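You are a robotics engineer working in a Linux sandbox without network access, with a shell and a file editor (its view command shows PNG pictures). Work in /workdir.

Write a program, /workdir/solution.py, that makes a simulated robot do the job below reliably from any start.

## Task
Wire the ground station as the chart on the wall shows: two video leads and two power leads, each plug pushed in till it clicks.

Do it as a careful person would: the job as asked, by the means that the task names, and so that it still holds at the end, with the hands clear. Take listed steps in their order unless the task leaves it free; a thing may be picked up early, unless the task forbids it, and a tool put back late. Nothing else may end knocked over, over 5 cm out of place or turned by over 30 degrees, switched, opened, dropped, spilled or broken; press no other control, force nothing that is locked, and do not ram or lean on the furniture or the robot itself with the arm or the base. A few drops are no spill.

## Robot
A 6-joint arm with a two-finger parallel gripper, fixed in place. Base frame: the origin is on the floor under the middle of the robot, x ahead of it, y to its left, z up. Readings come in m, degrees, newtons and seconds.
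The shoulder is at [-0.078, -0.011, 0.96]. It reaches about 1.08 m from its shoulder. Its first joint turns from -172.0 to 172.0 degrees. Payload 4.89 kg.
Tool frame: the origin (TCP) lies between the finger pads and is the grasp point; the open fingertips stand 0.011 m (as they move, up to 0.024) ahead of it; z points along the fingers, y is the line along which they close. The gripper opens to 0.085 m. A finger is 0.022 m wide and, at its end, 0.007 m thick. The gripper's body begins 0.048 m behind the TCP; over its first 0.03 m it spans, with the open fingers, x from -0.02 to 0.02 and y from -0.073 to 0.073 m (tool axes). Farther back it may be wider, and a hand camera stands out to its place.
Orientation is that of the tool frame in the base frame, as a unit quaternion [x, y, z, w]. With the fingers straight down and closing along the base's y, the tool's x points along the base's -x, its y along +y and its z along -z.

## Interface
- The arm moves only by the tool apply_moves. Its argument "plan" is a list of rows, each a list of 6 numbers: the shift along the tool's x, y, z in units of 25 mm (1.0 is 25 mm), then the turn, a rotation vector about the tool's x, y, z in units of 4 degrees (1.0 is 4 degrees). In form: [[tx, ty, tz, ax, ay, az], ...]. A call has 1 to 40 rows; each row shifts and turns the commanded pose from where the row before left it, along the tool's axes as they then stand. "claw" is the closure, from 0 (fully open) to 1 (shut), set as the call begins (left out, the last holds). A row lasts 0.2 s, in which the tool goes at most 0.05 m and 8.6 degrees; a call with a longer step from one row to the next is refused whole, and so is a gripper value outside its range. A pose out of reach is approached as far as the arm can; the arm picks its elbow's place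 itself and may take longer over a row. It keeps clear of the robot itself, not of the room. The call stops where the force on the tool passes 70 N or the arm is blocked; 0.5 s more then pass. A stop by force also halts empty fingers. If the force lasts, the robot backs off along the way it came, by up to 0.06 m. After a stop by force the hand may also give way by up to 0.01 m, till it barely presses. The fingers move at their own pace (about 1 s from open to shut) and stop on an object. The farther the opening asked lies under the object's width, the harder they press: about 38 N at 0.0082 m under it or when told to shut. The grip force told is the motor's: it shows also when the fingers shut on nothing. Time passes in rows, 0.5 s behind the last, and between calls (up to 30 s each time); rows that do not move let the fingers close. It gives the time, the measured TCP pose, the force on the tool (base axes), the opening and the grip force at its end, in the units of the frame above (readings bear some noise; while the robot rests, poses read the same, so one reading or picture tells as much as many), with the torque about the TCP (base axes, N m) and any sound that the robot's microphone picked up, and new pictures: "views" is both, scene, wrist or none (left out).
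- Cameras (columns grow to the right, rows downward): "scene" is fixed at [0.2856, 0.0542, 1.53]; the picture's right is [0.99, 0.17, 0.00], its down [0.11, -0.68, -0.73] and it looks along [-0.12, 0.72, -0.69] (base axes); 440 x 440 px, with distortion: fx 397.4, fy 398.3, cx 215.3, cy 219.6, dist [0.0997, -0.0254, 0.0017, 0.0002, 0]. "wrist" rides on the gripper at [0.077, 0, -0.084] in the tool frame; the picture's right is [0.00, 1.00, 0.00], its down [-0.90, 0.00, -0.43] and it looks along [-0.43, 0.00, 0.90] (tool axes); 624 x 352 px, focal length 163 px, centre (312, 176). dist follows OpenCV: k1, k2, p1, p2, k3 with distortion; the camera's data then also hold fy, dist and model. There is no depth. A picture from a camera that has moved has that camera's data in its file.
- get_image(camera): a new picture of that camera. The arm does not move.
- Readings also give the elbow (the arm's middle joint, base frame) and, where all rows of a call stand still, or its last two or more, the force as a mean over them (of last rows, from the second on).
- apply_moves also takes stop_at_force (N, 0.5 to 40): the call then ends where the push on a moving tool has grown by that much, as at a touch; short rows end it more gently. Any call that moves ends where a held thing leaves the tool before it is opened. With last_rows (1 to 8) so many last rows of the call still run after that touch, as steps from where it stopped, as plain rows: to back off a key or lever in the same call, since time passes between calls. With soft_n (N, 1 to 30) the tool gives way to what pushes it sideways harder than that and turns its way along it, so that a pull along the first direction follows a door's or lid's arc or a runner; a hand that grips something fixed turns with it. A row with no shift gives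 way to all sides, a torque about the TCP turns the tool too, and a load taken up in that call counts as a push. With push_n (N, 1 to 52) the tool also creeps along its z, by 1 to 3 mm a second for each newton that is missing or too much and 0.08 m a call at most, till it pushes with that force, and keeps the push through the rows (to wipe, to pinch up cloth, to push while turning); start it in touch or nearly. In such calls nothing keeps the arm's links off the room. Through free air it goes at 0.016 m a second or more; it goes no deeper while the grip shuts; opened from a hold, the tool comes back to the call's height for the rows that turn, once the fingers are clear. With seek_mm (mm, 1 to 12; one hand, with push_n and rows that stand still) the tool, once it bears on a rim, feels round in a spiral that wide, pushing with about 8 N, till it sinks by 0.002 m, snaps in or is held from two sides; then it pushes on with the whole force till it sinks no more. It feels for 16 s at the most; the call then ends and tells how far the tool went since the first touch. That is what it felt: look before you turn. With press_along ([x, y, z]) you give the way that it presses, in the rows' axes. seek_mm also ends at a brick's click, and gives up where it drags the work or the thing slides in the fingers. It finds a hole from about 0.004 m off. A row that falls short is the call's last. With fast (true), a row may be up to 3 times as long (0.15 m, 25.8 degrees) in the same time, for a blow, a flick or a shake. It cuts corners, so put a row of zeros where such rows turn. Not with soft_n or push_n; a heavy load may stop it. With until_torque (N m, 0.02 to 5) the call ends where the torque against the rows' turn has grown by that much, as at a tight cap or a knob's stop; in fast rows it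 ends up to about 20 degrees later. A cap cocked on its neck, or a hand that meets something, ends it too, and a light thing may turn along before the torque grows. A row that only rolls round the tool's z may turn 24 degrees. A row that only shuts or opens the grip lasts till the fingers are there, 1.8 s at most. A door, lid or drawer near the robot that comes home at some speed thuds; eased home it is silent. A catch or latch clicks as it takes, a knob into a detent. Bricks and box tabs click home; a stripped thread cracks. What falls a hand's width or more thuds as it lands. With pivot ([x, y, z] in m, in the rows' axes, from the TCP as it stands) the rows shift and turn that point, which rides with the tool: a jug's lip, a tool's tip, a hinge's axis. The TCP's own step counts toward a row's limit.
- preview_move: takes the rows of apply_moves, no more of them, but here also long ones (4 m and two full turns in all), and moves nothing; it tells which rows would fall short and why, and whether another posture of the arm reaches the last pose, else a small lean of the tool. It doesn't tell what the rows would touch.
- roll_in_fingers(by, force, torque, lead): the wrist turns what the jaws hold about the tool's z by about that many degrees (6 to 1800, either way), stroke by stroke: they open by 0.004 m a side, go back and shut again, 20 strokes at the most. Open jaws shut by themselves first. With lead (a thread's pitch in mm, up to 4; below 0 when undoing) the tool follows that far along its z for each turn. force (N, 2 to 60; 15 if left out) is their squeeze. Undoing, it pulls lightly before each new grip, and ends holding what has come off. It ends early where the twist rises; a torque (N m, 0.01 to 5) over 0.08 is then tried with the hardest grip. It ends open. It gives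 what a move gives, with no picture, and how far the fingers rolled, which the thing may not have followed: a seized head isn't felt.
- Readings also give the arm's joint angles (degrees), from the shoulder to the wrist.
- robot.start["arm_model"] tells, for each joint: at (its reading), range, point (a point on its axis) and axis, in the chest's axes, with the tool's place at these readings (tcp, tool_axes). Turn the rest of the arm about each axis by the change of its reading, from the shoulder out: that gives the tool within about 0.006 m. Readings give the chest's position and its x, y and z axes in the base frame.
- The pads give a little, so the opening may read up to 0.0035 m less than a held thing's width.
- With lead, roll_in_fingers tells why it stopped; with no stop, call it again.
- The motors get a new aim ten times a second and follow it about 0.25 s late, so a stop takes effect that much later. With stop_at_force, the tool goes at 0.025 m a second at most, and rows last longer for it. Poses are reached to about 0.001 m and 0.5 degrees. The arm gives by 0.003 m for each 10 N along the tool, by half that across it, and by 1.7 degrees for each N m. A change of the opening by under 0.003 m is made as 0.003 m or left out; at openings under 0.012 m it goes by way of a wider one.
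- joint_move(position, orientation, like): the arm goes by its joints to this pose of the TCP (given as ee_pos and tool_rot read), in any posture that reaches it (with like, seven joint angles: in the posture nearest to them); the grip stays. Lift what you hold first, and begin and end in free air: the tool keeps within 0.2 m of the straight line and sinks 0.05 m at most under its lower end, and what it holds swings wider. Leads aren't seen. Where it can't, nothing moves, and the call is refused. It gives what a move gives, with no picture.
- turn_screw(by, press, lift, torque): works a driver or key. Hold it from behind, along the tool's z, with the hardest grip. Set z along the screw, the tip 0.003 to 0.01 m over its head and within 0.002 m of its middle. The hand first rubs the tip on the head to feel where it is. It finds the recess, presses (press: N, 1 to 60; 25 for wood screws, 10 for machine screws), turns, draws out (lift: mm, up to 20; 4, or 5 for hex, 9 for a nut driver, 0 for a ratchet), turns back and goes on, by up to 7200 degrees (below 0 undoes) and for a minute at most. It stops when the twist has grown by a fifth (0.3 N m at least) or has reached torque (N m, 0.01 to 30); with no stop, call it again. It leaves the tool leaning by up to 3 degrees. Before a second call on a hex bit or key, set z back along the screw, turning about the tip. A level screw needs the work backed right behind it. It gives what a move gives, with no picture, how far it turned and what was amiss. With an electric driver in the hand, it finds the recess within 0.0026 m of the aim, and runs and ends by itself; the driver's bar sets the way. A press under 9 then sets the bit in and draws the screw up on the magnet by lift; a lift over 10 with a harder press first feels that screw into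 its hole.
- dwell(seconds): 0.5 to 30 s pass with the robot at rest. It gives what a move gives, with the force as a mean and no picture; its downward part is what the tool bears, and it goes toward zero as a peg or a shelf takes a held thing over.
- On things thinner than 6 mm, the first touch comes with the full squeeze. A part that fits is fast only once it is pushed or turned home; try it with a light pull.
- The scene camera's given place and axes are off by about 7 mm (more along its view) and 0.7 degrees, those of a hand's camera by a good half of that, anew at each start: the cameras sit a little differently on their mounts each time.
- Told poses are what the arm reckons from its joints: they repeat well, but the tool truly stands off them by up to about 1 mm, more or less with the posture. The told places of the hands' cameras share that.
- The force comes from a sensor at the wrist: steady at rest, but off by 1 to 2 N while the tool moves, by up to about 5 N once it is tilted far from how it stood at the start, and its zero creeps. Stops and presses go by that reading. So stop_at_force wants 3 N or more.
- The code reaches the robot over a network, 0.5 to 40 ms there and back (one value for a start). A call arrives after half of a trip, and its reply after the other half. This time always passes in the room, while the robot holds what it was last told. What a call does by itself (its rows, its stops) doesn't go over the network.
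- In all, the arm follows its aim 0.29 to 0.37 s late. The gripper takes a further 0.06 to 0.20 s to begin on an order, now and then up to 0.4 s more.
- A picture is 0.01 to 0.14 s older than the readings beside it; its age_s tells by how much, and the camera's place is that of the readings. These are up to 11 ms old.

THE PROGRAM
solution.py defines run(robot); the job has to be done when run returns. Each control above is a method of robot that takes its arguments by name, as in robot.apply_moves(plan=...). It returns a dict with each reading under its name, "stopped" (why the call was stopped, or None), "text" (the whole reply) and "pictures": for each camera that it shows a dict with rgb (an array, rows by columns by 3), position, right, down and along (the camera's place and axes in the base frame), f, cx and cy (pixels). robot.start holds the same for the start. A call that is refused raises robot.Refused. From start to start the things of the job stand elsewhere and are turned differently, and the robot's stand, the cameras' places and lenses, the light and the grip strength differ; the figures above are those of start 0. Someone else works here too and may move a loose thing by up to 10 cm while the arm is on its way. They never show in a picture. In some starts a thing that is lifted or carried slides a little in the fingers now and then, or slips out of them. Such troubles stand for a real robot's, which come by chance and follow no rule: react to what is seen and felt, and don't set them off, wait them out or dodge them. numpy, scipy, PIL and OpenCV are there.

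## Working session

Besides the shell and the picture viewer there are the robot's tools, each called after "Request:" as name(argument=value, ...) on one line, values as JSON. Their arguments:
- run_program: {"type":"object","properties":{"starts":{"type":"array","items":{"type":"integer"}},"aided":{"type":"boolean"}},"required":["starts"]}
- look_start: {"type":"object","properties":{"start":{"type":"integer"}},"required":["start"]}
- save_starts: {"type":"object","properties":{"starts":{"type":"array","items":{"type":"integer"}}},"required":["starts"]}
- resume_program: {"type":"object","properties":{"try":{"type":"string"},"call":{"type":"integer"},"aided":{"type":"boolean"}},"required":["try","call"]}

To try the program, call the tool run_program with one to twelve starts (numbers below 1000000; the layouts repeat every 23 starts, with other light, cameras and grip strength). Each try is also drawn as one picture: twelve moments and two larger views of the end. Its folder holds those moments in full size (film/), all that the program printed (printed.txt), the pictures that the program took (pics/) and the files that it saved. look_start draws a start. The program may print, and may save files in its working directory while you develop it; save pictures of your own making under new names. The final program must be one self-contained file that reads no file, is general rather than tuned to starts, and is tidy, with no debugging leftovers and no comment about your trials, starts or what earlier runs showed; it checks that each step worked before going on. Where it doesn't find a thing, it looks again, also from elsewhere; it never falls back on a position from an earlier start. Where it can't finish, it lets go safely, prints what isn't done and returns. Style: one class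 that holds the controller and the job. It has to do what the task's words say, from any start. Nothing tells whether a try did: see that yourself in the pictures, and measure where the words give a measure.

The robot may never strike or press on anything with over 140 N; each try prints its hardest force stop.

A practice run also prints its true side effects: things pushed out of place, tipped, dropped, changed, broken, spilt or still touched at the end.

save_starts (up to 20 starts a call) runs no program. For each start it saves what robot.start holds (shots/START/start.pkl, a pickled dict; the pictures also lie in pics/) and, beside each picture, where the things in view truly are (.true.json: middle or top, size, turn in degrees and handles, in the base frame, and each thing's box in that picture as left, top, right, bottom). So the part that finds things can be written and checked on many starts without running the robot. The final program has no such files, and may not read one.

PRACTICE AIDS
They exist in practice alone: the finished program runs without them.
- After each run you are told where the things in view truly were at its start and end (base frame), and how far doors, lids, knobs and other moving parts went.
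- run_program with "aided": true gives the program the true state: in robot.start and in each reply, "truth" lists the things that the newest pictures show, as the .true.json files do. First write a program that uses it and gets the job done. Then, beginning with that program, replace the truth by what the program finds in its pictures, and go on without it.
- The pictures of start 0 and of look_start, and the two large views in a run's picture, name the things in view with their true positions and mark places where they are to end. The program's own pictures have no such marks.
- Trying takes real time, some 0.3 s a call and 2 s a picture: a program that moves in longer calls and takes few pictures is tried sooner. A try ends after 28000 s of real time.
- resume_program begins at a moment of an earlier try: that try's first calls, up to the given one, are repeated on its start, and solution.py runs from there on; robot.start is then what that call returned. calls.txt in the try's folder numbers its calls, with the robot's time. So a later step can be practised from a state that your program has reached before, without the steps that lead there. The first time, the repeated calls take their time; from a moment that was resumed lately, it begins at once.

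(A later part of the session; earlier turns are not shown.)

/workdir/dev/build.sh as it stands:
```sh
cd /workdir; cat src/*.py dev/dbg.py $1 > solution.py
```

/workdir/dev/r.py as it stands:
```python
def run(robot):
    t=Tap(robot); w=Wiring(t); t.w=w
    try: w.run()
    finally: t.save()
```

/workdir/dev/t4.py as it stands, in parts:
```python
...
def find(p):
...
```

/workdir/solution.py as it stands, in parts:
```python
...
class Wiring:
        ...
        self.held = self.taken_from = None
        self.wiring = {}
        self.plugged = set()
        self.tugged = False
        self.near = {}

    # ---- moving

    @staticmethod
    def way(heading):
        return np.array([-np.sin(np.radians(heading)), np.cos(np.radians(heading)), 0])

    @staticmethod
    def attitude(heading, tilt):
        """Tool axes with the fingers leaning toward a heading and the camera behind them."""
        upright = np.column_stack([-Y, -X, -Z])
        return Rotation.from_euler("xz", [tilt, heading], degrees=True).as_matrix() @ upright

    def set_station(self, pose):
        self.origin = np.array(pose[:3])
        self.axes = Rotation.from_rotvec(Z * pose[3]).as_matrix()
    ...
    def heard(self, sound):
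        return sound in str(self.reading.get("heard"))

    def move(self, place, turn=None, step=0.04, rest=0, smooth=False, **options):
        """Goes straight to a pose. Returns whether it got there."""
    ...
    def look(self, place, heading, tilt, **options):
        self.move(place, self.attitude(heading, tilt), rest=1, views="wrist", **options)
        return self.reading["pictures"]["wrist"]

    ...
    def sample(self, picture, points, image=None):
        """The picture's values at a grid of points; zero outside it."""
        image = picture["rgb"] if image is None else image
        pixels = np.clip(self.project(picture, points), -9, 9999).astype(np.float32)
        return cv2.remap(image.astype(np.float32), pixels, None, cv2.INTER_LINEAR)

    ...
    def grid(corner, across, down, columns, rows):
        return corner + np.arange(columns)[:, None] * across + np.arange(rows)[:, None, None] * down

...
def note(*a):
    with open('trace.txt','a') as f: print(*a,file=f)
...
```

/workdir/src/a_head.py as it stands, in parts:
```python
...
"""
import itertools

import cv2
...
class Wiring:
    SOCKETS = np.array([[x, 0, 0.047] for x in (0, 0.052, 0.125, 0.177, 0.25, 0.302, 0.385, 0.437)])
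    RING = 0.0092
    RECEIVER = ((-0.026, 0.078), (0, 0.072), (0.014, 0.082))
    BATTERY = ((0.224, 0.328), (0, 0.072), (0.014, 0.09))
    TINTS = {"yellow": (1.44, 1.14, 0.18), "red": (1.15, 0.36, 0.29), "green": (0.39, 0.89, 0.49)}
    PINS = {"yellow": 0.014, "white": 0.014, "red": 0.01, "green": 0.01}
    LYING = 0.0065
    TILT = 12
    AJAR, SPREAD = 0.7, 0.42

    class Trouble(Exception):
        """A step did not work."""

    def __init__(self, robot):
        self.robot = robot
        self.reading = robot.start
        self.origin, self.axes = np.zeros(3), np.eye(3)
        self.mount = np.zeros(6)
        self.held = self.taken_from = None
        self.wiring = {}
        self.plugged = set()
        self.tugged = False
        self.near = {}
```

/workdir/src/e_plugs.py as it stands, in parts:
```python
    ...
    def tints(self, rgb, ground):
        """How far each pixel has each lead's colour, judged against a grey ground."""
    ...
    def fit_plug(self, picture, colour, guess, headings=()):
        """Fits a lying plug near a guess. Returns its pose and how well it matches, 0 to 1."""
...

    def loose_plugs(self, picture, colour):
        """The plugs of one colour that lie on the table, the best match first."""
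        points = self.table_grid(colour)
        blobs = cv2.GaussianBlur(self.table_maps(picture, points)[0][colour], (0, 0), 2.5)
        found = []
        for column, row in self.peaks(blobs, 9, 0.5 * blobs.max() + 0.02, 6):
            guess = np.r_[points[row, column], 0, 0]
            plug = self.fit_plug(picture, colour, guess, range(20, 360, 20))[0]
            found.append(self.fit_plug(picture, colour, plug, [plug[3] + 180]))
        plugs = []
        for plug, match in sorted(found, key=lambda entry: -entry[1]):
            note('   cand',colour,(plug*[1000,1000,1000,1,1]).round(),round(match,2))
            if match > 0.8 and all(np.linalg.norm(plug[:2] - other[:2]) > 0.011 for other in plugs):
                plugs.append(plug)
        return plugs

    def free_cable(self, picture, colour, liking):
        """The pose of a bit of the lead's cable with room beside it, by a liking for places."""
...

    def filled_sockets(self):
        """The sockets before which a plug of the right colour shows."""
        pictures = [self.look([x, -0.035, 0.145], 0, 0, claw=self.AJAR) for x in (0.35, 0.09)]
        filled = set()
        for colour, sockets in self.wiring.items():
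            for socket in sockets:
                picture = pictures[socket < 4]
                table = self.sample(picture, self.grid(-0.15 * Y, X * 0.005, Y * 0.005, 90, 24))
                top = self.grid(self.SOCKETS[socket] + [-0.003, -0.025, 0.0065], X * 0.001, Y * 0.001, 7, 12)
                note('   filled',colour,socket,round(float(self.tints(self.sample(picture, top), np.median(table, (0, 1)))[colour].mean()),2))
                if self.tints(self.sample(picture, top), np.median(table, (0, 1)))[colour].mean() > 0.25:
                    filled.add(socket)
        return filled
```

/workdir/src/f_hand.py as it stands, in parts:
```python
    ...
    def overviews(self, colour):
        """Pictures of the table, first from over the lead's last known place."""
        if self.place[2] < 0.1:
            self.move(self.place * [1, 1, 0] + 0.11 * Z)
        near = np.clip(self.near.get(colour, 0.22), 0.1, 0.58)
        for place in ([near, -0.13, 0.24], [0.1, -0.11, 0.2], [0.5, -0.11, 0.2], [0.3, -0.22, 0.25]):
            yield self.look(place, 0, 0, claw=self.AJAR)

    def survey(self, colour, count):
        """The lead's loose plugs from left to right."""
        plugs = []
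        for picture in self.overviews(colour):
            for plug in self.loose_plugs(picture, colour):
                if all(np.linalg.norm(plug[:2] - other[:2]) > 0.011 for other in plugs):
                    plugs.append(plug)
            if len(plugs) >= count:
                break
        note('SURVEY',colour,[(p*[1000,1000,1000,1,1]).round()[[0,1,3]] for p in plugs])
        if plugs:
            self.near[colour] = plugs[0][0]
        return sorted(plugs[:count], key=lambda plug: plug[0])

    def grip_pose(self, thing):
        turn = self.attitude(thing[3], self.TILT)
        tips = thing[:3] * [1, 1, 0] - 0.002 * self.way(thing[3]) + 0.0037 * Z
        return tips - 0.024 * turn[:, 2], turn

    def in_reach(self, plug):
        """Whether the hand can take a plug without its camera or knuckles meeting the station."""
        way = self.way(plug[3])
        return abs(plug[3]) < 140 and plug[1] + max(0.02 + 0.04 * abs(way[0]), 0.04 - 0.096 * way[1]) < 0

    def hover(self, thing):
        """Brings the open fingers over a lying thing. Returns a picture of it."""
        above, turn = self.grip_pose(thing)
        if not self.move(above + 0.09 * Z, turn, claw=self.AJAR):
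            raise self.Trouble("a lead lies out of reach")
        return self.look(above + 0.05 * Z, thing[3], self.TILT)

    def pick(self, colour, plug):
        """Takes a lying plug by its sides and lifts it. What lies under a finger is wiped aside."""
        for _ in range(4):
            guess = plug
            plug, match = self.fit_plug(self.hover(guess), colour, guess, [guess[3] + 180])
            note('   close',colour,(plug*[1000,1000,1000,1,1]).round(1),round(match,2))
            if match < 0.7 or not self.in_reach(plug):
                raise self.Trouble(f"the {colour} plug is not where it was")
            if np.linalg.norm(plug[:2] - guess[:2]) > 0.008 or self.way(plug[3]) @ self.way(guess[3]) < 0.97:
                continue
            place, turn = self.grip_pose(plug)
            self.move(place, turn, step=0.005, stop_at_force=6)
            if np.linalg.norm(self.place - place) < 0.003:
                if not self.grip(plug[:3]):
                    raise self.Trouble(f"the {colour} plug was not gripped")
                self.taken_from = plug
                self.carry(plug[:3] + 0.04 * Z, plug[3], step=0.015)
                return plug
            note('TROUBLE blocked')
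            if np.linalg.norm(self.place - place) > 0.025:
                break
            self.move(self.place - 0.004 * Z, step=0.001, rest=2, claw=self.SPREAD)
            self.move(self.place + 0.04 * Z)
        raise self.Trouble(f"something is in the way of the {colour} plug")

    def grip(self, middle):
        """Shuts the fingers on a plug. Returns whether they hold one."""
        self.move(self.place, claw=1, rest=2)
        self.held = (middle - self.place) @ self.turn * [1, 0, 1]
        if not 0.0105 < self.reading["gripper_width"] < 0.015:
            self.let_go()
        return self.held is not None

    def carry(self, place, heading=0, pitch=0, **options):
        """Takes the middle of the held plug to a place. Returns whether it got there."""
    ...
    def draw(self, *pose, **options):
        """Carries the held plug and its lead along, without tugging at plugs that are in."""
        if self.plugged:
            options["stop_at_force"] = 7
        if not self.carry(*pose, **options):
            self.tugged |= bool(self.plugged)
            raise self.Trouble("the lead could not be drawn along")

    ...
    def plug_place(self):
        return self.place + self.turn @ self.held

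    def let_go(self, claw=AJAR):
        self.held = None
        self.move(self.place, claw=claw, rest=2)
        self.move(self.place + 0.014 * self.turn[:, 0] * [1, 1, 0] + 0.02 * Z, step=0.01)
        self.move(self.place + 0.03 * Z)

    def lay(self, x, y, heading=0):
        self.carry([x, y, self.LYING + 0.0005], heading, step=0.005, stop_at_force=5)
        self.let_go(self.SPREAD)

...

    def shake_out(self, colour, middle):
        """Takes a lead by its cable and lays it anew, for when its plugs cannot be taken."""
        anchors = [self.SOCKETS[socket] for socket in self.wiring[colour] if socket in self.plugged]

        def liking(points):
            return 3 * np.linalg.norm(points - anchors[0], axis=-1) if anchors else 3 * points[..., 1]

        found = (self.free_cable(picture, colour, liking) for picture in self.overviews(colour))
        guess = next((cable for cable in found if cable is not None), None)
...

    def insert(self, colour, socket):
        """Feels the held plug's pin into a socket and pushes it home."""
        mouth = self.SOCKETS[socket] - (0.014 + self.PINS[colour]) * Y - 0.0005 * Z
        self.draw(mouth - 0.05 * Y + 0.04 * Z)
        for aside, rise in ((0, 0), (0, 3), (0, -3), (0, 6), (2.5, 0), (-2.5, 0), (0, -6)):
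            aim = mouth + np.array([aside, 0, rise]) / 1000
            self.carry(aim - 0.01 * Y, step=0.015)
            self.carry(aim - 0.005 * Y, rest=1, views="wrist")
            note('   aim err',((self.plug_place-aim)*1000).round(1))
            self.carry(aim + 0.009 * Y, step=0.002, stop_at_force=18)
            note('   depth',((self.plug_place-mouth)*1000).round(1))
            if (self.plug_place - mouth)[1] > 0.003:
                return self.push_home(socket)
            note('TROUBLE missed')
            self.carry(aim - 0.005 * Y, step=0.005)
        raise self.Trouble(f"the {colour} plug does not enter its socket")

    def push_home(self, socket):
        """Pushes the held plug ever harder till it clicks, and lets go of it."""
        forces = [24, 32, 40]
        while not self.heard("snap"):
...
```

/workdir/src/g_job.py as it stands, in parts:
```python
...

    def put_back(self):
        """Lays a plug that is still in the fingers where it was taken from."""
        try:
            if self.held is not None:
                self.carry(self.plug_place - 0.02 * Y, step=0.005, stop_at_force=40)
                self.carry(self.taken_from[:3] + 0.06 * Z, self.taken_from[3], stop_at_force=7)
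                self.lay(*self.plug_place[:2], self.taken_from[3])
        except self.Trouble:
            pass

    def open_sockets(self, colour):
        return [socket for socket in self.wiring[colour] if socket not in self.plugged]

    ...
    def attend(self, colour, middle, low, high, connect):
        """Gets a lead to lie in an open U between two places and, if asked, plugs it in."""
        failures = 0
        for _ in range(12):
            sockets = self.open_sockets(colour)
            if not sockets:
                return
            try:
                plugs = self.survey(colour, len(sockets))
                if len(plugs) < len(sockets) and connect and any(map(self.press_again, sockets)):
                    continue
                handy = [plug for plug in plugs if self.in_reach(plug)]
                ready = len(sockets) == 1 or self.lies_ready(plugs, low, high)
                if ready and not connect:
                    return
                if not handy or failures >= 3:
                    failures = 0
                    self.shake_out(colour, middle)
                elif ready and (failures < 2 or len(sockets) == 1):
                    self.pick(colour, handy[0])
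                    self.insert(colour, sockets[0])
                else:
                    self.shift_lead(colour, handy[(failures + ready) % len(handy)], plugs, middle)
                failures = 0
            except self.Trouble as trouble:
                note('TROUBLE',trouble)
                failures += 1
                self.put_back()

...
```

```bash
cd /workdir && python3 - <<'E'
def sub(f,a,b):
    s=open(f).read(); assert s.count(a)==1,(f,a,s.count(a)); open(f,'w').write(s.replace(a,b))
def method(f,name,new):
    s=open(f).read(); i=s.index('    def %s('%name); j=s.find('\n    def ',i+5); k=s.find('\n    @',i+5)
    j=min([x for x in (j,k) if x>0],default=len(s))
    open(f,'w').write(s[:i]+new.lstrip('\n')+s[j:])
sub('src/e_plugs.py','''            if match > 0.8 and all(np.linalg.norm(plug[:2] - other[:2]) > 0.011 for other in plugs):
''','''            if match > 0.8 and plug[1] < -0.012 and self.is_new(plug, plugs):
''')
sub('src/e_plugs.py','''    def loose_plugs(''','''    @staticmethod
    def is_new(plug, plugs):
        return all(np.linalg.norm(plug[:2] - other[:2]) > 0.011 for other in plugs)

    def loose_plugs(''')
sub('src/f_hand.py','''            for plug in self.loose_plugs(picture, colour):
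                if all(np.linalg.norm(plug[:2] - other[:2]) > 0.011 for other in plugs):
                    plugs.append(plug)
''','''            plugs += [plug for plug in self.loose_plugs(picture, colour) if self.is_new(plug, plugs)]
''')
method('src/e_plugs.py','filled_sockets','''
    def filled_sockets(self):
        """The sockets before which a plug of the right colour shows."""
        filled = set()
        for x in (0.33, 0.11):
            picture = self.look([x, -0.06, 0.2], 0, 0, claw=1)
            table = self.sample(picture, self.grid(-0.13 * Y, X * 0.005, Y * 0.005, 90, 20))
            for colour, sockets in self.wiring.items():
                for socket in sockets:
                    top = self.grid(self.SOCKETS[socket] + [-0.003, -0.025, 0.0065], X * 0.001, Y * 0.001, 7, 12)
                    tint = self.tints(self.sample(picture, top), np.median(table, (0, 1)))[colour]
                    note('   filled',colour,socket,round(float(tint.mean()),2))
                    if tint.mean() > 0.35:
                        filled.add(socket)
        return filled
''')
method('src/f_hand.py','pick','''
    def pick(self, colour, plug):
        """Takes a lying plug by its sides and lifts it. A close neighbour is first pushed aside."""
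        offsets = itertools.chain([0], itertools.cycle([0.005, -0.005]))
        for _ in range(6):
            guess = plug
            plug, match = self.fit_plug(self.hover(guess), colour, guess, [guess[3] + 180])
            note('   close',colour,(plug*[1000,1000,1000,1,1]).round(1),round(match,2))
            if match < 0.7 or not self.in_reach(plug):
                raise self.Trouble(f"the {colour} plug is not where it was")
            if np.linalg.norm(plug[:2] - guess[:2]) > 0.008 or self.way(plug[3]) @ self.way(guess[3]) < 0.97:
                continue
            place, turn = self.grip_pose(plug)
            place += next(offsets) * turn[:, 1]
            self.move(place + 0.02 * Z, turn, step=0.01, stop_at_force=6)
            self.move(place, turn, step=0.005, stop_at_force=6)
            if np.linalg.norm(self.place - place) < 0.003:
                if not self.grip(plug[:3]):
                    raise self.Trouble(f"the {colour} plug was not gripped")
                self.taken_from = plug
                self.carry(plug[:3] + 0.04 * Z, plug[3], step=0.015)
                return plug
            note('TROUBLE blocked',round((self.place-place)[2]*1000,1))
            if np.linalg.norm(self.place - place) > 0.017:
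                break
            self.move(self.place - 0.004 * Z, step=0.001, rest=2, claw=self.SPREAD)
            self.move(self.place + 0.04 * Z)
        raise self.Trouble(f"something is in the way of the {colour} plug")
''')
method('src/f_hand.py','shake_out','''
    def take_cable(self, colour, liking):
        """Pinches the lead's cable where there is room, by a liking for places."""
        found = (self.free_cable(picture, colour, liking) for picture in self.overviews(colour))
        guess = next((cable for cable in found if cable is not None), None)
        cable = None if guess is None else self.free_cable(
            self.hover(guess), colour, lambda points: -20 * np.linalg.norm(points - guess[:3], axis=-1))
        note('CABLE',guess,cable)
        if cable is None:
            raise self.Trouble(f"the {colour} lead was not found")
        place, turn = self.grip_pose(cable)
        self.move(place + 0.05 * Z, turn)
        self.move(place - 0.003 * Z, turn, step=0.005, stop_at_force=4)
        self.move(self.place + 0.0005 * Z, claw=1, rest=4)
        if self.reading["gripper_width"] < 0.0008:
            self.let_go()
            raise self.Trouble(f"the {colour} cable was not gripped")

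    def shake_out(self, colour, plugs, middle):
        """Lifts a lead by its cable and draws it out anew, for when its plugs cannot be taken."""
        sockets = self.open_sockets(colour)
        if plugs:
            tail = plugs[0][:3] - 0.05 * self.way(plugs[0][3])
            self.take_cable(colour, lambda points: -8 * np.linalg.norm(points - tail, axis=-1))
        else:
            self.take_cable(colour, lambda points: 3 * (points[..., 1] + points[..., 0] * (len(sockets) == 1)))
        first = self.place, self.turn
        if len(sockets) == 1:
            middle = self.SOCKETS[sockets[0], 0] + 0.04
            way = [(self.place + 0.09 * Z, 12), ([middle, -0.08, 0.12], 12)]
        else:
            x = max(self.place[0], 0.02)
            way = [([x, -0.12, 0.3], 20), ([x, -0.07, 0.5], 55), ([middle + 0.03, -0.06, 0.44], 55),
                   ([middle - 0.03, -0.17, 0.1], 12)]
        self.near[colour] = middle
        for place, tilt in way + [([way[-1][0][0], -0.17, 0.035], 12)]:
            if not self.move(place, self.attitude(0, tilt), step=0.01, stop_at_force=5) and self.plugged:
                self.tugged = True
                self.move(first[0] + 0.01 * Z, first[1], step=0.01, stop_at_force=7)
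                break
        self.let_go()
''')
method('src/f_hand.py','insert','''
    def insert(self, colour, socket):
        """Feels the held plug's pin into a socket, pushes it home and lets go of it."""
        mouth = self.SOCKETS[socket] - (0.014 + self.PINS[colour]) * Y - 0.0005 * Z
        self.draw(mouth - 0.05 * Y + 0.04 * Z)
        for aside, rise, pitch in self.AIMS:
            aim = mouth + aside * X + rise * Z
            self.carry(aim - 0.01 * Y, 0, pitch, step=0.015)
            self.carry(aim - 0.005 * Y, 0, pitch, rest=1, views="wrist")
            self.carry(aim + 0.009 * Y, 0, pitch, step=0.002, stop_at_force=18)
            note('   depth',((self.plug_place-mouth)*1000).round(1))
            if (self.plug_place - mouth)[1] > 0.003 and self.push_home(pitch):
                self.plugged.add(socket)
                self.let_go()
                return
            note('TROUBLE missed',aside,rise,pitch)
            for _ in range(2):
                self.carry(aim - 0.012 * Y, 0, pitch, step=0.005)
        raise self.Trouble(f"the {colour} plug does not go into its socket")
''')
method('src/f_hand.py','push_home','''
    def push_home(self, pitch):
        """Pushes the held plug on, harder each time. Returns whether it clicked."""
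        for force in (24, 34):
            if not self.heard("snap"):
                beyond = self.plug_place * [1, 0, 1] + (force / 3000 - 0.017) * Y
                self.carry(beyond, 0, pitch, step=0.002, stop_at_force=force)
                note('   depth',(self.plug_place*1000).round(1))
        return self.heard("snap")
''')
sub('src/a_head.py','''    LYING = 0.0065
''','''    AIMS = ((0, 0, 0), (0, -0.002, 13), (0, 0.003, 0), (0, -0.003, 0), (0, 0, -12), (0.0025, 0, 0),
            (-0.0025, 0, 0), (0, -0.002, 22))
    LYING = 0.0065
''')
method('src/g_job.py','put_back','''
    def put_back(self):
        """Lays a plug that is still in the fingers where it was taken from."""
        if self.held is not None:
            with contextlib.suppress(self.Trouble):
                self.carry(self.taken_from[:3] + 0.06 * Z, self.taken_from[3], stop_at_force=7)
                self.lay(*self.plug_place[:2], self.taken_from[3])
''')
sub('src/a_head.py','import itertools\n','import contextlib\nimport itertools\n')
sub('src/g_job.py','self.shake_out(colour, middle)','self.shake_out(colour, plugs, middle)')
E
grep -h -A3 "^CABLE" runs/016_*/trace.txt | grep "'claw': 1" | sed 's/.*w=\([0-9.]*\).*/\1/' | tr '\n' ' '; echo; grep -h "'claw': 1" runs/016_start2/trace.txt | head -3 | cut -c1-130; sh dev/build.sh dev/r.py; python3 -c "import ast;ast.parse(open('solution.py').read())"
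```

```text
2.3 1.9 7.2 2.8 2.0 1.3 2.1 1.7 2.3 1.3 2.3 2.3 2.7 2.7 2.1 13.2 18.5 12.8 13.2 13.2 13.2 12.8 12.8 1.7 13.7 13.3 2.9 
  #2 apply t=2 p=[ 220.1 -270.1  280.3] hd=0.1 tilt=29.9 F=[ 0.9 -0.7  0.7] w=0.0 {'views': 'wrist', 'claw': 1} 8  
  #14 apply t=30 p=[ 123.6 -101.3   27.6] hd=-1.5 tilt=12.1 F=[-0.3 -0.7  0.6] w=13.3 {'claw': 1} 3  
  #36 apply t=84 p=[  26.2 -139.    27.5] hd=-22.0 tilt=12.0 F=[ 0.7 -0.7  0.2] w=13.3 {'claw': 1} 3  
```

```bash
cd /workdir && python3 - <<'E'
f='src/f_hand.py'; s=open(f).read()
a='''        else:
            self.take_cable(colour, lambda points: 3 * (points[..., 1] + points[..., 0] * (len(sockets) == 1)))
'''
b='''        elif len(sockets) == 1:
            anchor = self.SOCKETS[sum(self.wiring[colour]) - sockets[0]]
            self.take_cable(colour, lambda points: 3 * np.linalg.norm(points - anchor, axis=-1))
        else:
            self.take_cable(colour, lambda points: 3 * points[..., 1])
'''
assert a in s; open(f,'w').write(s.replace(a,b))
E
sh dev/build.sh dev/r.py; python3 -c "import ast;ast.parse(open('solution.py').read())"
```

```text
(no output)
```

Request:
run_program(starts=[100,101,102,103,104,105,106,107,108,109,110,111])

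```text
start 100: the program ran to its end; ended at 488 s after 232 calls; force stops 0; side effects: none; picture: runs/017_start100/film.png
truly, at the start (base frame, m): yellow video lead middle [0.23, 0.346, 0.744]; yellow video plug middle [0.312, 0.432, 0.746], turned -53.0 degrees; yellow video plug middle [0.339, 0.394, 0.746], turned -57.0 degrees; white video lead middle [0.056, 0.623, 0.743]; white video plug middle [0.15, 0.695, 0.746], turned -64.0 degrees; white video plug middle [0.17, 0.654, 0.746], turned -64.0 degrees; red power lead middle [0.199, 0.413, 0.743]; red power plug middle [0.197, 0.53, 0.746], turned -11.0 degrees; red power plug middle [0.242, 0.521, 0.746], turned -11.0 degrees; green power lead middle [-0.018, 0.662, 0.743]; green power plug middle [0.041, 0.762, 0.746], turned -42.0 degrees; green power plug middle [0.076, 0.731, 0.746], turned -42.0 degrees
truly, at the end (base frame, m): yellow video lead middle [0.082, 0.691, 0.761]; yellow video plug middle [0.117, 0.812, 0.786], turned -45.0 degrees; yellow video plug middle [0.206, 0.723, 0.786], turned -45.0 degrees; white video lead middle [0.244, 0.541, 0.763]; white video plug middle [0.243, 0.687, 0.786], turned -45.0 degrees; white video plug middle [0.39, 0.54, 0.786], turned -45.0 degrees; red power lead middle [0.15, 0.632, 0.764]; red power plug middle [0.153, 0.773, 0.786], turned -45.0 degrees; red power plug middle [0.292, 0.633, 0.786], turned -45.0 degrees; green power lead middle [0.3, 0.473, 0.762]; green power plug middle [0.329, 0.596, 0.785], turned -45.0 degrees; green power plug middle [0.425, 0.501, 0.786], turned -45.0 degrees
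All eight plugs are in.

start 101: the program ran to its end; ended at 431 s after 202 calls; force stops 0; side effects: none; picture: runs/017_start101/film.png
truly, at the start (base frame, m): yellow video lead middle [0.366, 0.309, 0.743]; yellow video plug middle [0.423, 0.414, 0.746], turned -39.0 degrees; yellow video plug middle [0.458, 0.385, 0.746], turned -39.0 degrees; white video lead middle [0.147, 0.504, 0.744]; white video plug middle [0.228, 0.601, 0.746], turned -46.0 degrees; white video plug middle [0.24, 0.558, 0.746], turned -44.0 degrees; red power lead middle [0.218, 0.466, 0.743]; red power plug middle [0.316, 0.528, 0.746], turned -65.0 degrees; red power plug middle [0.334, 0.486, 0.746], turned -70.0 degrees; green power lead middle [0.104, 0.582, 0.743]; green power plug middle [0.123, 0.696, 0.746], turned -21.0 degrees; green power plug middle [0.166, 0.68, 0.746], turned -21.0 degrees; address label middle [0.578, -0.016, 0.815], turned -45.0 degrees; label feeder middle [0.605, 0.011, 0.777], turned -45.0 degrees
truly, at the end (base frame, m): yellow video lead middle [0.153, 0.619, 0.762]; yellow video plug middle [0.188, 0.741, 0.786], turned -45.0 degrees; yellow video plug middle [0.276, 0.653, 0.786], turned -45.0 degrees; white video lead middle [0.314, 0.471, 0.763]; white video plug middle [0.313, 0.616, 0.786], turned -45.0 degrees; white video plug middle [0.46, 0.469, 0.786], turned -45.0 degrees; red power lead middle [0.221, 0.561, 0.764]; red power plug middle [0.223, 0.703, 0.786], turned -45.0 degrees; red power plug middle [0.363, 0.563, 0.786], turned -45.0 degrees; green power lead middle [0.371, 0.402, 0.763]; green power plug middle [0.4, 0.526, 0.786], turned -45.0 degrees; green power plug middle [0.495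, 0.43, 0.786], turned -45.0 degrees
truly, parts that move: brown carton left top flap turns from 90 (shut) to 0 (open) degrees: 0 at the start, 0 to 0 on the way, 0 at the end
All eight plugs are in.

start 102: the program ran to its end; ended at 439 s after 202 calls; force stops 0; side effects: none; picture: runs/017_start102/film.png
truly, at the start (base frame, m): yellow video lead middle [0.248, 0.504, 0.743]; yellow video plug middle [0.289, 0.616, 0.746], turned -31.0 degrees; yellow video plug middle [0.328, 0.593, 0.746], turned -31.0 degrees; white video lead middle [0.114, 0.724, 0.743]; white video plug middle [0.189, 0.816, 0.746], turned -50.0 degrees; white video plug middle [0.219, 0.78, 0.746], turned -50.0 degrees; red power lead middle [0.124, 0.63, 0.743]; red power plug middle [0.222, 0.693, 0.746], turned -69.0 degrees; red power plug middle [0.239, 0.65, 0.746], turned -69.0 degrees; green power lead middle [0.005, 0.853, 0.743]; green power plug middle [0.109, 0.906, 0.746], turned -74.0 degrees; green power plug middle [0.121, 0.862, 0.746], turned -74.0 degrees; address label middle [0.507, 0.196, 0.815], turned -45.0 degrees; label feeder middle [0.534, 0.223, 0.777], turned -45.0 degrees; wheel box middle [0.424, 0.119, 0.755], turned -40.0 degrees
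truly, at the end (base frame, m): yellow video lead middle [0.082, 0.831, 0.763]; yellow video plug middle [0.117, 0.953, 0.786], turned -45.0 degrees; yellow video plug middle [0.206, 0.865, 0.786], turned -45.0 degrees; white video lead middle [0.244, 0.683, 0.763]; white video plug middle [0.243, 0.828, 0.786], turned -45.0 degrees; white video plug middle [0.39, 0.681, 0.786], turned -45.0 degrees; red power lead middle [0.15, 0.774, 0.764]; red power plug middle [0.153, 0.915, 0.786], turned -45.0 degrees; red power plug middle [0.293, 0.775, 0.786], turned -45.0 degrees; green power lead middle [0.3, 0.614, 0.763]; green power plug middle [0.329, 0.738, 0.786], turned -45.0 degrees; green power plug middle [0.425, 0.643, 0.786], turned -45.0 degrees
All eight plugs are in.

start 103: the program ran to its end; ended at 409 s after 202 calls; force stops 0; side effects: none; picture: runs/017_start103/film.png
truly, at the start (base frame, m): yellow video lead middle [0.396, 0.484, 0.743]; yellow video plug middle [0.467, 0.579, 0.746], turned -48.0 degrees; yellow video plug middle [0.498, 0.545, 0.746], turned -48.0 degrees; white video lead middle [0.237, 0.609, 0.743]; white video plug middle [0.264, 0.725, 0.746], turned -24.0 degrees; white video plug middle [0.306, 0.706, 0.746], turned -24.0 degrees; red power lead middle [0.33, 0.565, 0.743]; red power plug middle [0.349, 0.68, 0.746], turned -21.0 degrees; red power plug middle [0.392, 0.664, 0.746], turned -21.0 degrees; green power lead middle [0.126, 0.774, 0.743]; green power plug middle [0.177, 0.878, 0.746], turned -37.0 degrees; green power plug middle [0.213, 0.85, 0.746], turned -37.0 degrees
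truly, at the end (base frame, m): yellow video lead middle [0.224, 0.76, 0.763]; yellow video plug middle [0.259, 0.882, 0.786], turned -45.0 degrees; yellow video plug middle [0.347, 0.794, 0.786], turned -45.0 degrees; white video lead middle [0.385, 0.612, 0.763]; white video plug middle [0.384, 0.757, 0.786], turned -45.0 degrees; white video plug middle [0.531, 0.61, 0.786], turned -45.0 degrees; red power lead middle [0.291, 0.703, 0.764]; red power plug middle [0.294, 0.844, 0.786], turned -45.0 degrees; red power plug middle [0.434, 0.704, 0.786], turned -45.0 degrees; green power lead middle [0.442, 0.543, 0.763]; green power plug middle [0.471, 0.667, 0.786], turned -45.0 degrees; green power plug middle [0.566, 0.572, 0.786], turned -45.0 degrees
All eight plugs are in.

start 104: the program ran to its end; ended at 410 s after 202 calls; force stops 0; side effects: none; picture: runs/017_start104/film.png
truly, at the start (base frame, m): yellow video lead middle [0.39, 0.439, 0.744]; yellow video plug middle [0.47, 0.528, 0.746], turned -51.0 degrees; yellow video plug middle [0.497, 0.491, 0.746], turned -54.0 degrees; white video lead middle [0.327, 0.624, 0.744]; white video plug middle [0.412, 0.706, 0.746], turned -53.0 degrees; white video plug middle [0.437, 0.669, 0.746], turned -58.0 degrees; red power lead middle [0.386, 0.505, 0.743]; red power plug middle [0.436, 0.612, 0.746], turned -38.0 degrees; red power plug middle [0.472, 0.582, 0.746], turned -37.0 degrees; green power lead middle [0.286, 0.682, 0.744]; green power plug middle [0.302, 0.798, 0.746], turned -19.0 degrees; green power plug middle [0.345, 0.782, 0.746], turned -21.0 degrees
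truly, at the end (base frame, m): yellow video lead middle [0.294, 0.76, 0.763]; yellow video plug middle [0.33, 0.882, 0.786], turned -45.0 degrees; yellow video plug middle [0.418, 0.794, 0.786], turned -45.0 degrees; white video lead middle [0.456, 0.612, 0.763]; white video plug middle [0.455, 0.757, 0.786], turned -45.0 degrees; white video plug middle [0.602, 0.61, 0.786], turned -45.0 degrees; red power lead middle [0.362, 0.703, 0.764]; red power plug middle [0.365, 0.844, 0.786], turned -45.0 degrees; red power plug middle [0.505, 0.704, 0.786], turned -45.0 degrees; green power lead middle [0.513, 0.543, 0.763]; green power plug middle [0.541, 0.667, 0.786], turned -45.0 degrees; green power plug middle [0.637, 0.572, 0.786], turned -45.0 degrees
truly, parts that move: brown carton left top flap turns from 90 (shut) to 0 (open) degrees: 0 at the start, 0 to 0 on the way, 0 at the end
All eight plugs are in.

start 105: the program ran to its end; ended at 498 s after 251 calls; force stops 0; side effects: none; picture: runs/017_start105/film.png
truly, at the start (base frame, m): yellow video lead middle [0.412, 0.453, 0.743]; yellow video plug middle [0.473, 0.555, 0.746], turned -42.0 degrees; yellow video plug middle [0.507, 0.524, 0.746], turned -42.0 degrees; white video lead middle [0.258, 0.588, 0.744]; white video plug middle [0.261, 0.7, 0.746], turned -17.0 degrees; white video plug middle [0.31, 0.701, 0.746], turned -20.0 degrees; red power lead middle [0.293, 0.558, 0.744]; red power plug middle [0.378, 0.639, 0.746], turned -56.0 degrees; red power plug middle [0.402, 0.599, 0.746], turned -58.0 degrees; green power lead middle [0.126, 0.673, 0.743]; green power plug middle [0.192, 0.768, 0.746], turned -46.0 degrees; green power plug middle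 [0.224, 0.735, 0.746], turned -46.0 degrees
truly, at the end (base frame, m): yellow video lead middle [0.224, 0.76, 0.763]; yellow video plug middle [0.259, 0.882, 0.786], turned -45.0 degrees; yellow video plug middle [0.347, 0.794, 0.786], turned -45.0 degrees; white video lead middle [0.385, 0.612, 0.763]; white video plug middle [0.384, 0.757, 0.786], turned -45.0 degrees; white video plug middle [0.531, 0.61, 0.786], turned -45.0 degrees; red power lead middle [0.291, 0.703, 0.763]; red power plug middle [0.294, 0.844, 0.786], turned -45.0 degrees; red power plug middle [0.434, 0.704, 0.786], turned -45.0 degrees; green power lead middle [0.442, 0.543, 0.763]; green power plug middle [0.471, 0.667, 0.786], turned -45.0 degrees; green power plug middle [0.566, 0.572, 0.786], turned -45.0 degrees
truly, parts that move: brown carton left top flap turns from 90 (shut) to 0 (open) degrees: 0 at the start, 0 to 0 on the way, 0 at the end
All eight plugs are in.

start 106: the program ran to its end; ended at 513 s after 256 calls; force stops 0; side effects: none; picture: runs/017_start106/film.png
truly, at the start (base frame, m): yellow video lead middle [0.302, 0.391, 0.743]; yellow video plug middle [0.368, 0.49, 0.746], turned -45.0 degrees; yellow video plug middle [0.4, 0.458, 0.746], turned -45.0 degrees; white video lead middle [0.088, 0.573, 0.743]; white video plug middle [0.158, 0.666, 0.746], turned -44.0 degrees; white video plug middle [0.19, 0.636, 0.746], turned -52.0 degrees; red power lead middle [0.114, 0.536, 0.745]; red power plug middle [0.236, 0.569, 0.746], turned -79.0 degrees; red power plug middle [0.219, 0.52, 0.746], turned -80.0 degrees; green power lead middle [0.033, 0.61, 0.744]; green power plug middle [0.086, 0.725, 0.746], turned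 -29.0 degrees; green power plug middle [0.11, 0.68, 0.746], turned -27.0 degrees
truly, at the end (base frame, m): yellow video lead middle [0.082, 0.69, 0.761]; yellow video plug middle [0.117, 0.812, 0.786], turned -45.0 degrees; yellow video plug middle [0.206, 0.723, 0.786], turned -45.0 degrees; white video lead middle [0.243, 0.542, 0.763]; white video plug middle [0.243, 0.687, 0.786], turned -45.0 degrees; white video plug middle [0.39, 0.54, 0.786], turned -45.0 degrees; red power lead middle [0.149, 0.633, 0.763]; red power plug middle [0.153, 0.773, 0.786], turned -45.0 degrees; red power plug middle [0.293, 0.633, 0.786], turned -45.0 degrees; green power lead middle [0.301, 0.473, 0.763]; green power plug middle [0.329, 0.597, 0.786], turned -45.0 degrees; green power plug middle [0.425, 0.501, 0.786], turned -45.0 degrees
All eight plugs are in.

start 107: the program ran to its end; ended at 417 s after 202 calls; force stops 0; side effects: none; picture: runs/017_start107/film.png
truly, at the start (base frame, m): yellow video lead middle [0.175, 0.48, 0.743]; yellow video plug middle [0.278, 0.539, 0.746], turned -64.0 degrees; yellow video plug middle [0.293, 0.497, 0.746], turned -73.0 degrees; white video lead middle [0.058, 0.674, 0.743]; white video plug middle [0.154, 0.743, 0.746], turned -61.0 degrees; white video plug middle [0.174, 0.701, 0.746], turned -65.0 degrees; red power lead middle [0.161, 0.538, 0.744]; red power plug middle [0.231, 0.631, 0.746], turned -49.0 degrees; red power plug middle [0.261, 0.597, 0.746], turned -52.0 degrees; green power lead middle [0.01, 0.701, 0.744]; green power plug middle [0.056, 0.806, 0.746], turned -31.0 degrees; green power plug middle [0.094, 0.783, 0.746], turned -37.0 degrees
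truly, at the end (base frame, m): yellow video lead middle [0.082, 0.761, 0.762]; yellow video plug middle [0.117, 0.882, 0.786], turned -45.0 degrees; yellow video plug middle [0.206, 0.794, 0.786], turned -45.0 degrees; white video lead middle [0.243, 0.612, 0.763]; white video plug middle [0.243, 0.757, 0.786], turned -45.0 degrees; white video plug middle [0.389, 0.61, 0.786], turned -45.0 degrees; red power lead middle [0.15, 0.703, 0.764]; red power plug middle [0.153, 0.844, 0.786], turned -45.0 degrees; red power plug middle [0.293, 0.704, 0.786], turned -45.0 degrees; green power lead middle [0.3, 0.543, 0.763]; green power plug middle [0.329, 0.667, 0.786], turned -45.0 degrees; green power plug middle [0.425, 0.572, 0.786], turned -45.0 degrees
truly, parts that move: brown carton left top flap turns from 90 (shut) to 0 (open) degrees: 0 at the start, 0 to 0 on the way, 0 at the end
All eight plugs are in.

start 108: the program ran to its end; ended at 431 s after 202 calls; force stops 0; side effects: none; picture: runs/017_start108/film.png
truly, at the start (base frame, m): yellow video lead middle [0.35, 0.444, 0.743]; yellow video plug middle [0.445, 0.516, 0.746], turned -64.0 degrees; yellow video plug middle [0.465, 0.475, 0.746], turned -64.0 degrees; white video lead middle [0.173, 0.665, 0.744]; white video plug middle [0.261, 0.746, 0.746], turned -55.0 degrees; white video plug middle [0.284, 0.706, 0.746], turned -61.0 degrees; red power lead middle [0.233, 0.575, 0.743]; red power plug middle [0.337, 0.628, 0.746], turned -75.0 degrees; red power plug middle [0.349, 0.583, 0.746], turned -75.0 degrees; green power lead middle [0.117, 0.692, 0.743]; green power plug middle [0.161, 0.801, 0.746], turned -35.0 degrees; green power plug middle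 [0.198, 0.774, 0.746], turned -38.0 degrees; address label middle [0.613, 0.09, 0.815], turned -45.0 degrees; label feeder middle [0.64, 0.117, 0.777], turned -45.0 degrees; wheel box middle [0.53, 0.013, 0.755], turned -40.0 degrees; gyro box middle [0.431, -0.015, 0.753], turned 52.0 degrees
truly, at the end (base frame, m): yellow video lead middle [0.188, 0.725, 0.763]; yellow video plug middle [0.223, 0.847, 0.786], turned -45.0 degrees; yellow video plug middle [0.312, 0.759, 0.786], turned -45.0 degrees; white video lead middle [0.349, 0.577, 0.763]; white video plug middle [0.349, 0.722, 0.786], turned -45.0 degrees; white video plug middle [0.496, 0.575, 0.786], turned -45.0 degrees; red power lead middle [0.256, 0.668, 0.764]; red power plug middle [0.259, 0.809, 0.786], turned -45.0 degrees; red power plug middle [0.399, 0.669, 0.786], turned -45.0 degrees; green power lead middle [0.407, 0.508, 0.763]; green power plug middle [0.435, 0.632, 0.786], turned -45.0 degrees; green power plug middle [0.531, 0.536, 0.786], turned -45.0 degrees
All eight plugs are in.

start 109: the program ran to its end; ended at 437 s after 202 calls; force stops 0; side effects: none; picture: runs/017_start109/film.png
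truly, at the start (base frame, m): yellow video lead middle [0.45, 0.428, 0.743]; yellow video plug middle [0.441, 0.546, 0.746], turned -7.0 degrees; yellow video plug middle [0.486, 0.541, 0.746], turned -7.0 degrees; white video lead middle [0.231, 0.619, 0.743]; white video plug middle [0.309, 0.709, 0.746], turned -52.0 degrees; white video plug middle [0.337, 0.673, 0.746], turned -52.0 degrees; red power lead middle [0.277, 0.517, 0.743]; red power plug middle [0.333, 0.619, 0.746], turned -40.0 degrees; red power plug middle [0.368, 0.59, 0.746], turned -40.0 degrees; green power lead middle [0.171, 0.752, 0.743]; green power plug middle [0.224, 0.855, 0.746], turned -39.0 degrees; green power plug middle [0.26, 0.827, 0.746], turned -39.0 degrees
truly, at the end (base frame, m): yellow video lead middle [0.223, 0.76, 0.762]; yellow video plug middle [0.259, 0.882, 0.786], turned -45.0 degrees; yellow video plug middle [0.347, 0.794, 0.786], turned -45.0 degrees; white video lead middle [0.385, 0.612, 0.763]; white video plug middle [0.384, 0.757, 0.786], turned -45.0 degrees; white video plug middle [0.531, 0.61, 0.786], turned -45.0 degrees; red power lead middle [0.291, 0.703, 0.764]; red power plug middle [0.294, 0.844, 0.786], turned -45.0 degrees; red power plug middle [0.434, 0.704, 0.786], turned -45.0 degrees; green power lead middle [0.442, 0.543, 0.763]; green power plug middle [0.471, 0.667, 0.786], turned -45.0 degrees; green power plug middle [0.566, 0.572, 0.786], turned -45.0 degrees
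truly, parts that move: brown carton left top flap turns from 90 (shut) to 0 (open) degrees: 0 at the start, 0 to 0 on the way, 0 at the end
All eight plugs are in.

start 110: the program ran to its end; ended at 422 s after 202 calls; force stops 0; side effects: none; picture: runs/017_start110/film.png
truly, at the start (base frame, m): yellow video lead middle [0.317, 0.531, 0.743]; yellow video plug middle [0.368, 0.639, 0.746], turned -36.0 degrees; yellow video plug middle [0.405, 0.612, 0.746], turned -36.0 degrees; white video lead middle [0.092, 0.692, 0.743]; white video plug middle [0.179, 0.772, 0.746], turned -59.0 degrees; white video plug middle [0.203, 0.733, 0.746], turned -59.0 degrees; red power lead middle [0.166, 0.592, 0.743]; red power plug middle [0.23, 0.689, 0.746], turned -45.0 degrees; red power plug middle [0.263, 0.657, 0.746], turned -45.0 degrees; green power lead middle [0.025, 0.788, 0.743]; green power plug middle [0.071, 0.895, 0.746], turned -35.0 degrees; green power plug middle [0.108, 0.868, 0.746], turned -35.0 degrees; address label middle [0.507, 0.196, 0.815], turned -45.0 degrees; label feeder middle [0.534, 0.223, 0.777], turned -45.0 degrees
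truly, at the end (base frame, m): yellow video lead middle [0.082, 0.831, 0.763]; yellow video plug middle [0.117, 0.953, 0.786], turned -45.0 degrees; yellow video plug middle [0.206, 0.865, 0.786], turned -45.0 degrees; white video lead middle [0.244, 0.682, 0.763]; white video plug middle [0.243, 0.828, 0.786], turned -45.0 degrees; white video plug middle [0.39, 0.681, 0.786], turned -45.0 degrees; red power lead middle [0.15, 0.774, 0.764]; red power plug middle [0.153, 0.915, 0.786], turned -45.0 degrees; red power plug middle [0.292, 0.775, 0.786], turned -45.0 degrees; green power lead middle [0.3, 0.614, 0.763]; green power plug middle [0.329, 0.738, 0.786], turned -45.0 degrees; green power plug middle [0.425, 0.643, 0.786], turned -45.0 degrees
truly, parts that move: brown carton left top flap turns from 90 (shut) to 0 (open) degrees: 0 at the start, 0 to 0 on the way, 0 at the end
All eight plugs are in.

start 111: the program ran to its end; ended at 425 s after 202 calls; force stops 0; side effects: none; picture: runs/017_start111/film.png
truly, at the start (base frame, m): yellow video lead middle [0.311, 0.338, 0.743]; yellow video plug middle [0.399, 0.417, 0.746], turned -59.0 degrees; yellow video plug middle [0.423, 0.378, 0.746], turned -59.0 degrees; white video lead middle [0.081, 0.628, 0.743]; white video plug middle [0.19, 0.673, 0.746], turned -79.0 degrees; white video plug middle [0.199, 0.628, 0.746], turned -79.0 degrees; red power lead middle [0.158, 0.479, 0.743]; red power plug middle [0.263, 0.53, 0.746], turned -76.0 degrees; red power plug middle [0.275, 0.485, 0.746], turned -76.0 degrees; green power lead middle [-0.01, 0.679, 0.743]; green power plug middle [0.079, 0.754, 0.746], turned -61.0 degrees; green power plug middle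 [0.101, 0.714, 0.746], turned -61.0 degrees
truly, at the end (base frame, m): yellow video lead middle [0.118, 0.655, 0.762]; yellow video plug middle [0.153, 0.776, 0.786], turned -45.0 degrees; yellow video plug middle [0.241, 0.688, 0.786], turned -45.0 degrees; white video lead middle [0.279, 0.506, 0.763]; white video plug middle [0.278, 0.651, 0.786], turned -45.0 degrees; white video plug middle [0.425, 0.504, 0.786], turned -45.0 degrees; red power lead middle [0.185, 0.597, 0.764]; red power plug middle [0.188, 0.738, 0.786], turned -45.0 degrees; red power plug middle [0.328, 0.598, 0.786], turned -45.0 degrees; green power lead middle [0.336, 0.437, 0.763]; green power plug middle [0.365, 0.561, 0.786], turned -45.0 degrees; green power plug middle [0.46, 0.466, 0.786], turned -45.0 degrees
truly, parts that move: brown carton left top flap turns from 90 (shut) to 0 (open) degrees: 0 at the start, 0 to 0 on the way, 0 at the end
All eight plugs are in.
```

```bash
cd /workdir && cp -r src dev/src_017 && for r in runs/017_*; do echo == $r $(grep -c SURVEY $r/trace.txt) filled: $(grep filled $r/trace.txt | awk '{if($4>m[$3])m[$3]=$4}END{for(k=0;k<8;k++)printf "%s ",m[k]}') minmatch: $(grep close $r/trace.txt | awk '{print $NF}' | sort -n | head -1); grep -E "TROUBLE|SHORT|CABLE|PRESS|thud|pop" $r/trace.txt | cut -c1-150; done; for s in 100 105 106; do grep SURVEY runs/017_start$s/trace.txt | sed 's/array//g; s/[ ()]//g; s/\.//g; s/SURVEY//' | tr '\n' ' '; echo; done
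```

```text
== runs/017_start100 15 filled: 1.0 1.03 1.02 1.0 1.02 0.81 1.0 1.02 minmatch: 0.84
      SHORT [-203.  -21.  -66.]
TROUBLE missed 0 0 0
TROUBLE missed 0 -0.002 13
TROUBLE missed 0 0.003 0
TROUBLE missed 0 -0.003 0
TROUBLE missed 0 0 -12
== runs/017_start101 15 filled: 1.11 1.06 1.01 1.0 1.17 1.01 1.0 0.96 minmatch: 0.9
      SHORT [-110.  -37.  -31.]
== runs/017_start102 15 filled: 1.03 1.04 1.04 1.0 1.0 0.88 1.0 0.96 minmatch: 0.9
== runs/017_start103 15 filled: 0.92 0.96 0.85 1.0 1.14 1.03 1.0 0.97 minmatch: 0.92
== runs/017_start104 15 filled: 1.07 1.1 0.93 1.0 1.19 1.08 1.0 0.92 minmatch: 0.9
== runs/017_start105 16 filled: 1.0 1.04 0.98 1.0 1.1 0.95 1.0 0.91 minmatch: 0.9
TROUBLE missed 0 0 0
TROUBLE missed 0 -0.002 13
TROUBLE missed 0 0.003 0
TROUBLE missed 0 -0.003 0
TROUBLE missed 0 0 -12
== runs/017_start106 16 filled: 1.04 1.03 1.0 1.0 1.06 0.86 1.0 0.91 minmatch: 0.92
TROUBLE missed 0 0 0
TROUBLE missed 0 -0.002 13
TROUBLE missed 0 0.003 0
TROUBLE missed 0 -0.003 0
TROUBLE missed 0 0 -12
TROUBLE missed 0.0025 0 0
== runs/017_start107 15 filled: 0.98 1.0 0.85 1.0 1.01 0.86 0.99 0.95 minmatch: 0.79
== runs/017_start108 15 filled: 1.06 1.05 1.02 1.0 1.12 1.01 1.0 0.97 minmatch: 0.91
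== runs/017_start109 15 filled: 0.96 1.02 0.95 1.0 1.08 0.92 1.0 1.0 minmatch: 0.85
== runs/017_start110 15 filled: 0.96 0.96 0.96 1.0 1.0 0.86 1.0 0.85 minmatch: 0.91
== runs/017_start111 15 filled: 1.03 1.05 1.0 1.0 1.03 0.94 1.0 0.91 minmatch: 0.88
white[[147,-88,-17],[103,-73,-15]] white[[560,-98,-6],[510,-86,-0]] green[[26,-99,5],[-21,-101,6]] green[[618,-85,-1],[662,-91,-4]] yellow[[407,-146,-8],[453,-153,-14]] yellow[[137,-90,-14],[75,-85,-2]] red[[256,-155,34],[295,-129,33]] yellow[[137,-90,-14],[75,-85,-2]] yellow[[138,-89,-25]] red[[256,-155,35],[294,-129,33]] red[[287,-121,-61]] white[[560,-99,-5],[510,-86,1]] white[[483,-111,-76]] green[[618,-85,-1],[662,-91,-5]] green[[610,-100,-76]] 
white[[130,-141,29],[165,-105,25]] white[[560,-99,1],[510,-85,-0]] green[[78,-140,0],[32,-140,1]] green[[617,-85,-2],[661,-91,-6]] yellow[[431,-90,1],[385,-93,1]] yellow[[75,-86,-0],[141,-97,-14]] red[[299,-107,-55],[244,-79,-67]] red[[313,-97,-5],[265,-85,-0]] yellow[[74,-86,-1],[139,-100,-15]] yellow[[141,-99,-22]] red[[265,-85,-0],[313,-98,-5]] red[[309,-94,-55]] white[[559,-99,1],[510,-85,1]] white[[484,-108,-74]] green[[617,-85,-2],[661,-91,-6]] green[[609,-101,-76]] 
white[[175,-86,-6],[131,-88,3],[-218,-315,51]] white[[562,-90,-9],[511,-85,-1]] green[[88,-110,18],[38,-95,18]] green[[619,-85,-1],[663,-91,-3]] yellow[[452,-63,-2],[406,-64,-1]] yellow[[138,-90,-16],[76,-85,-1]] red[[273,-140,-73],[252,-95,-62]] red[[316,-86,-5],[265,-85,1]] yellow[[135,-103,-15],[75,-85,-1]] yellow[[137,-102,-20]] red[[316,-86,-5],[265,-85,1]] red[[310,-85,-53]] white[[562,-90,-9],[511,-84,-1]] white[[485,-104,-76]] green[[619,-85,-1],[663,-91,-4]] green[[611,-100,-76]] 
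```

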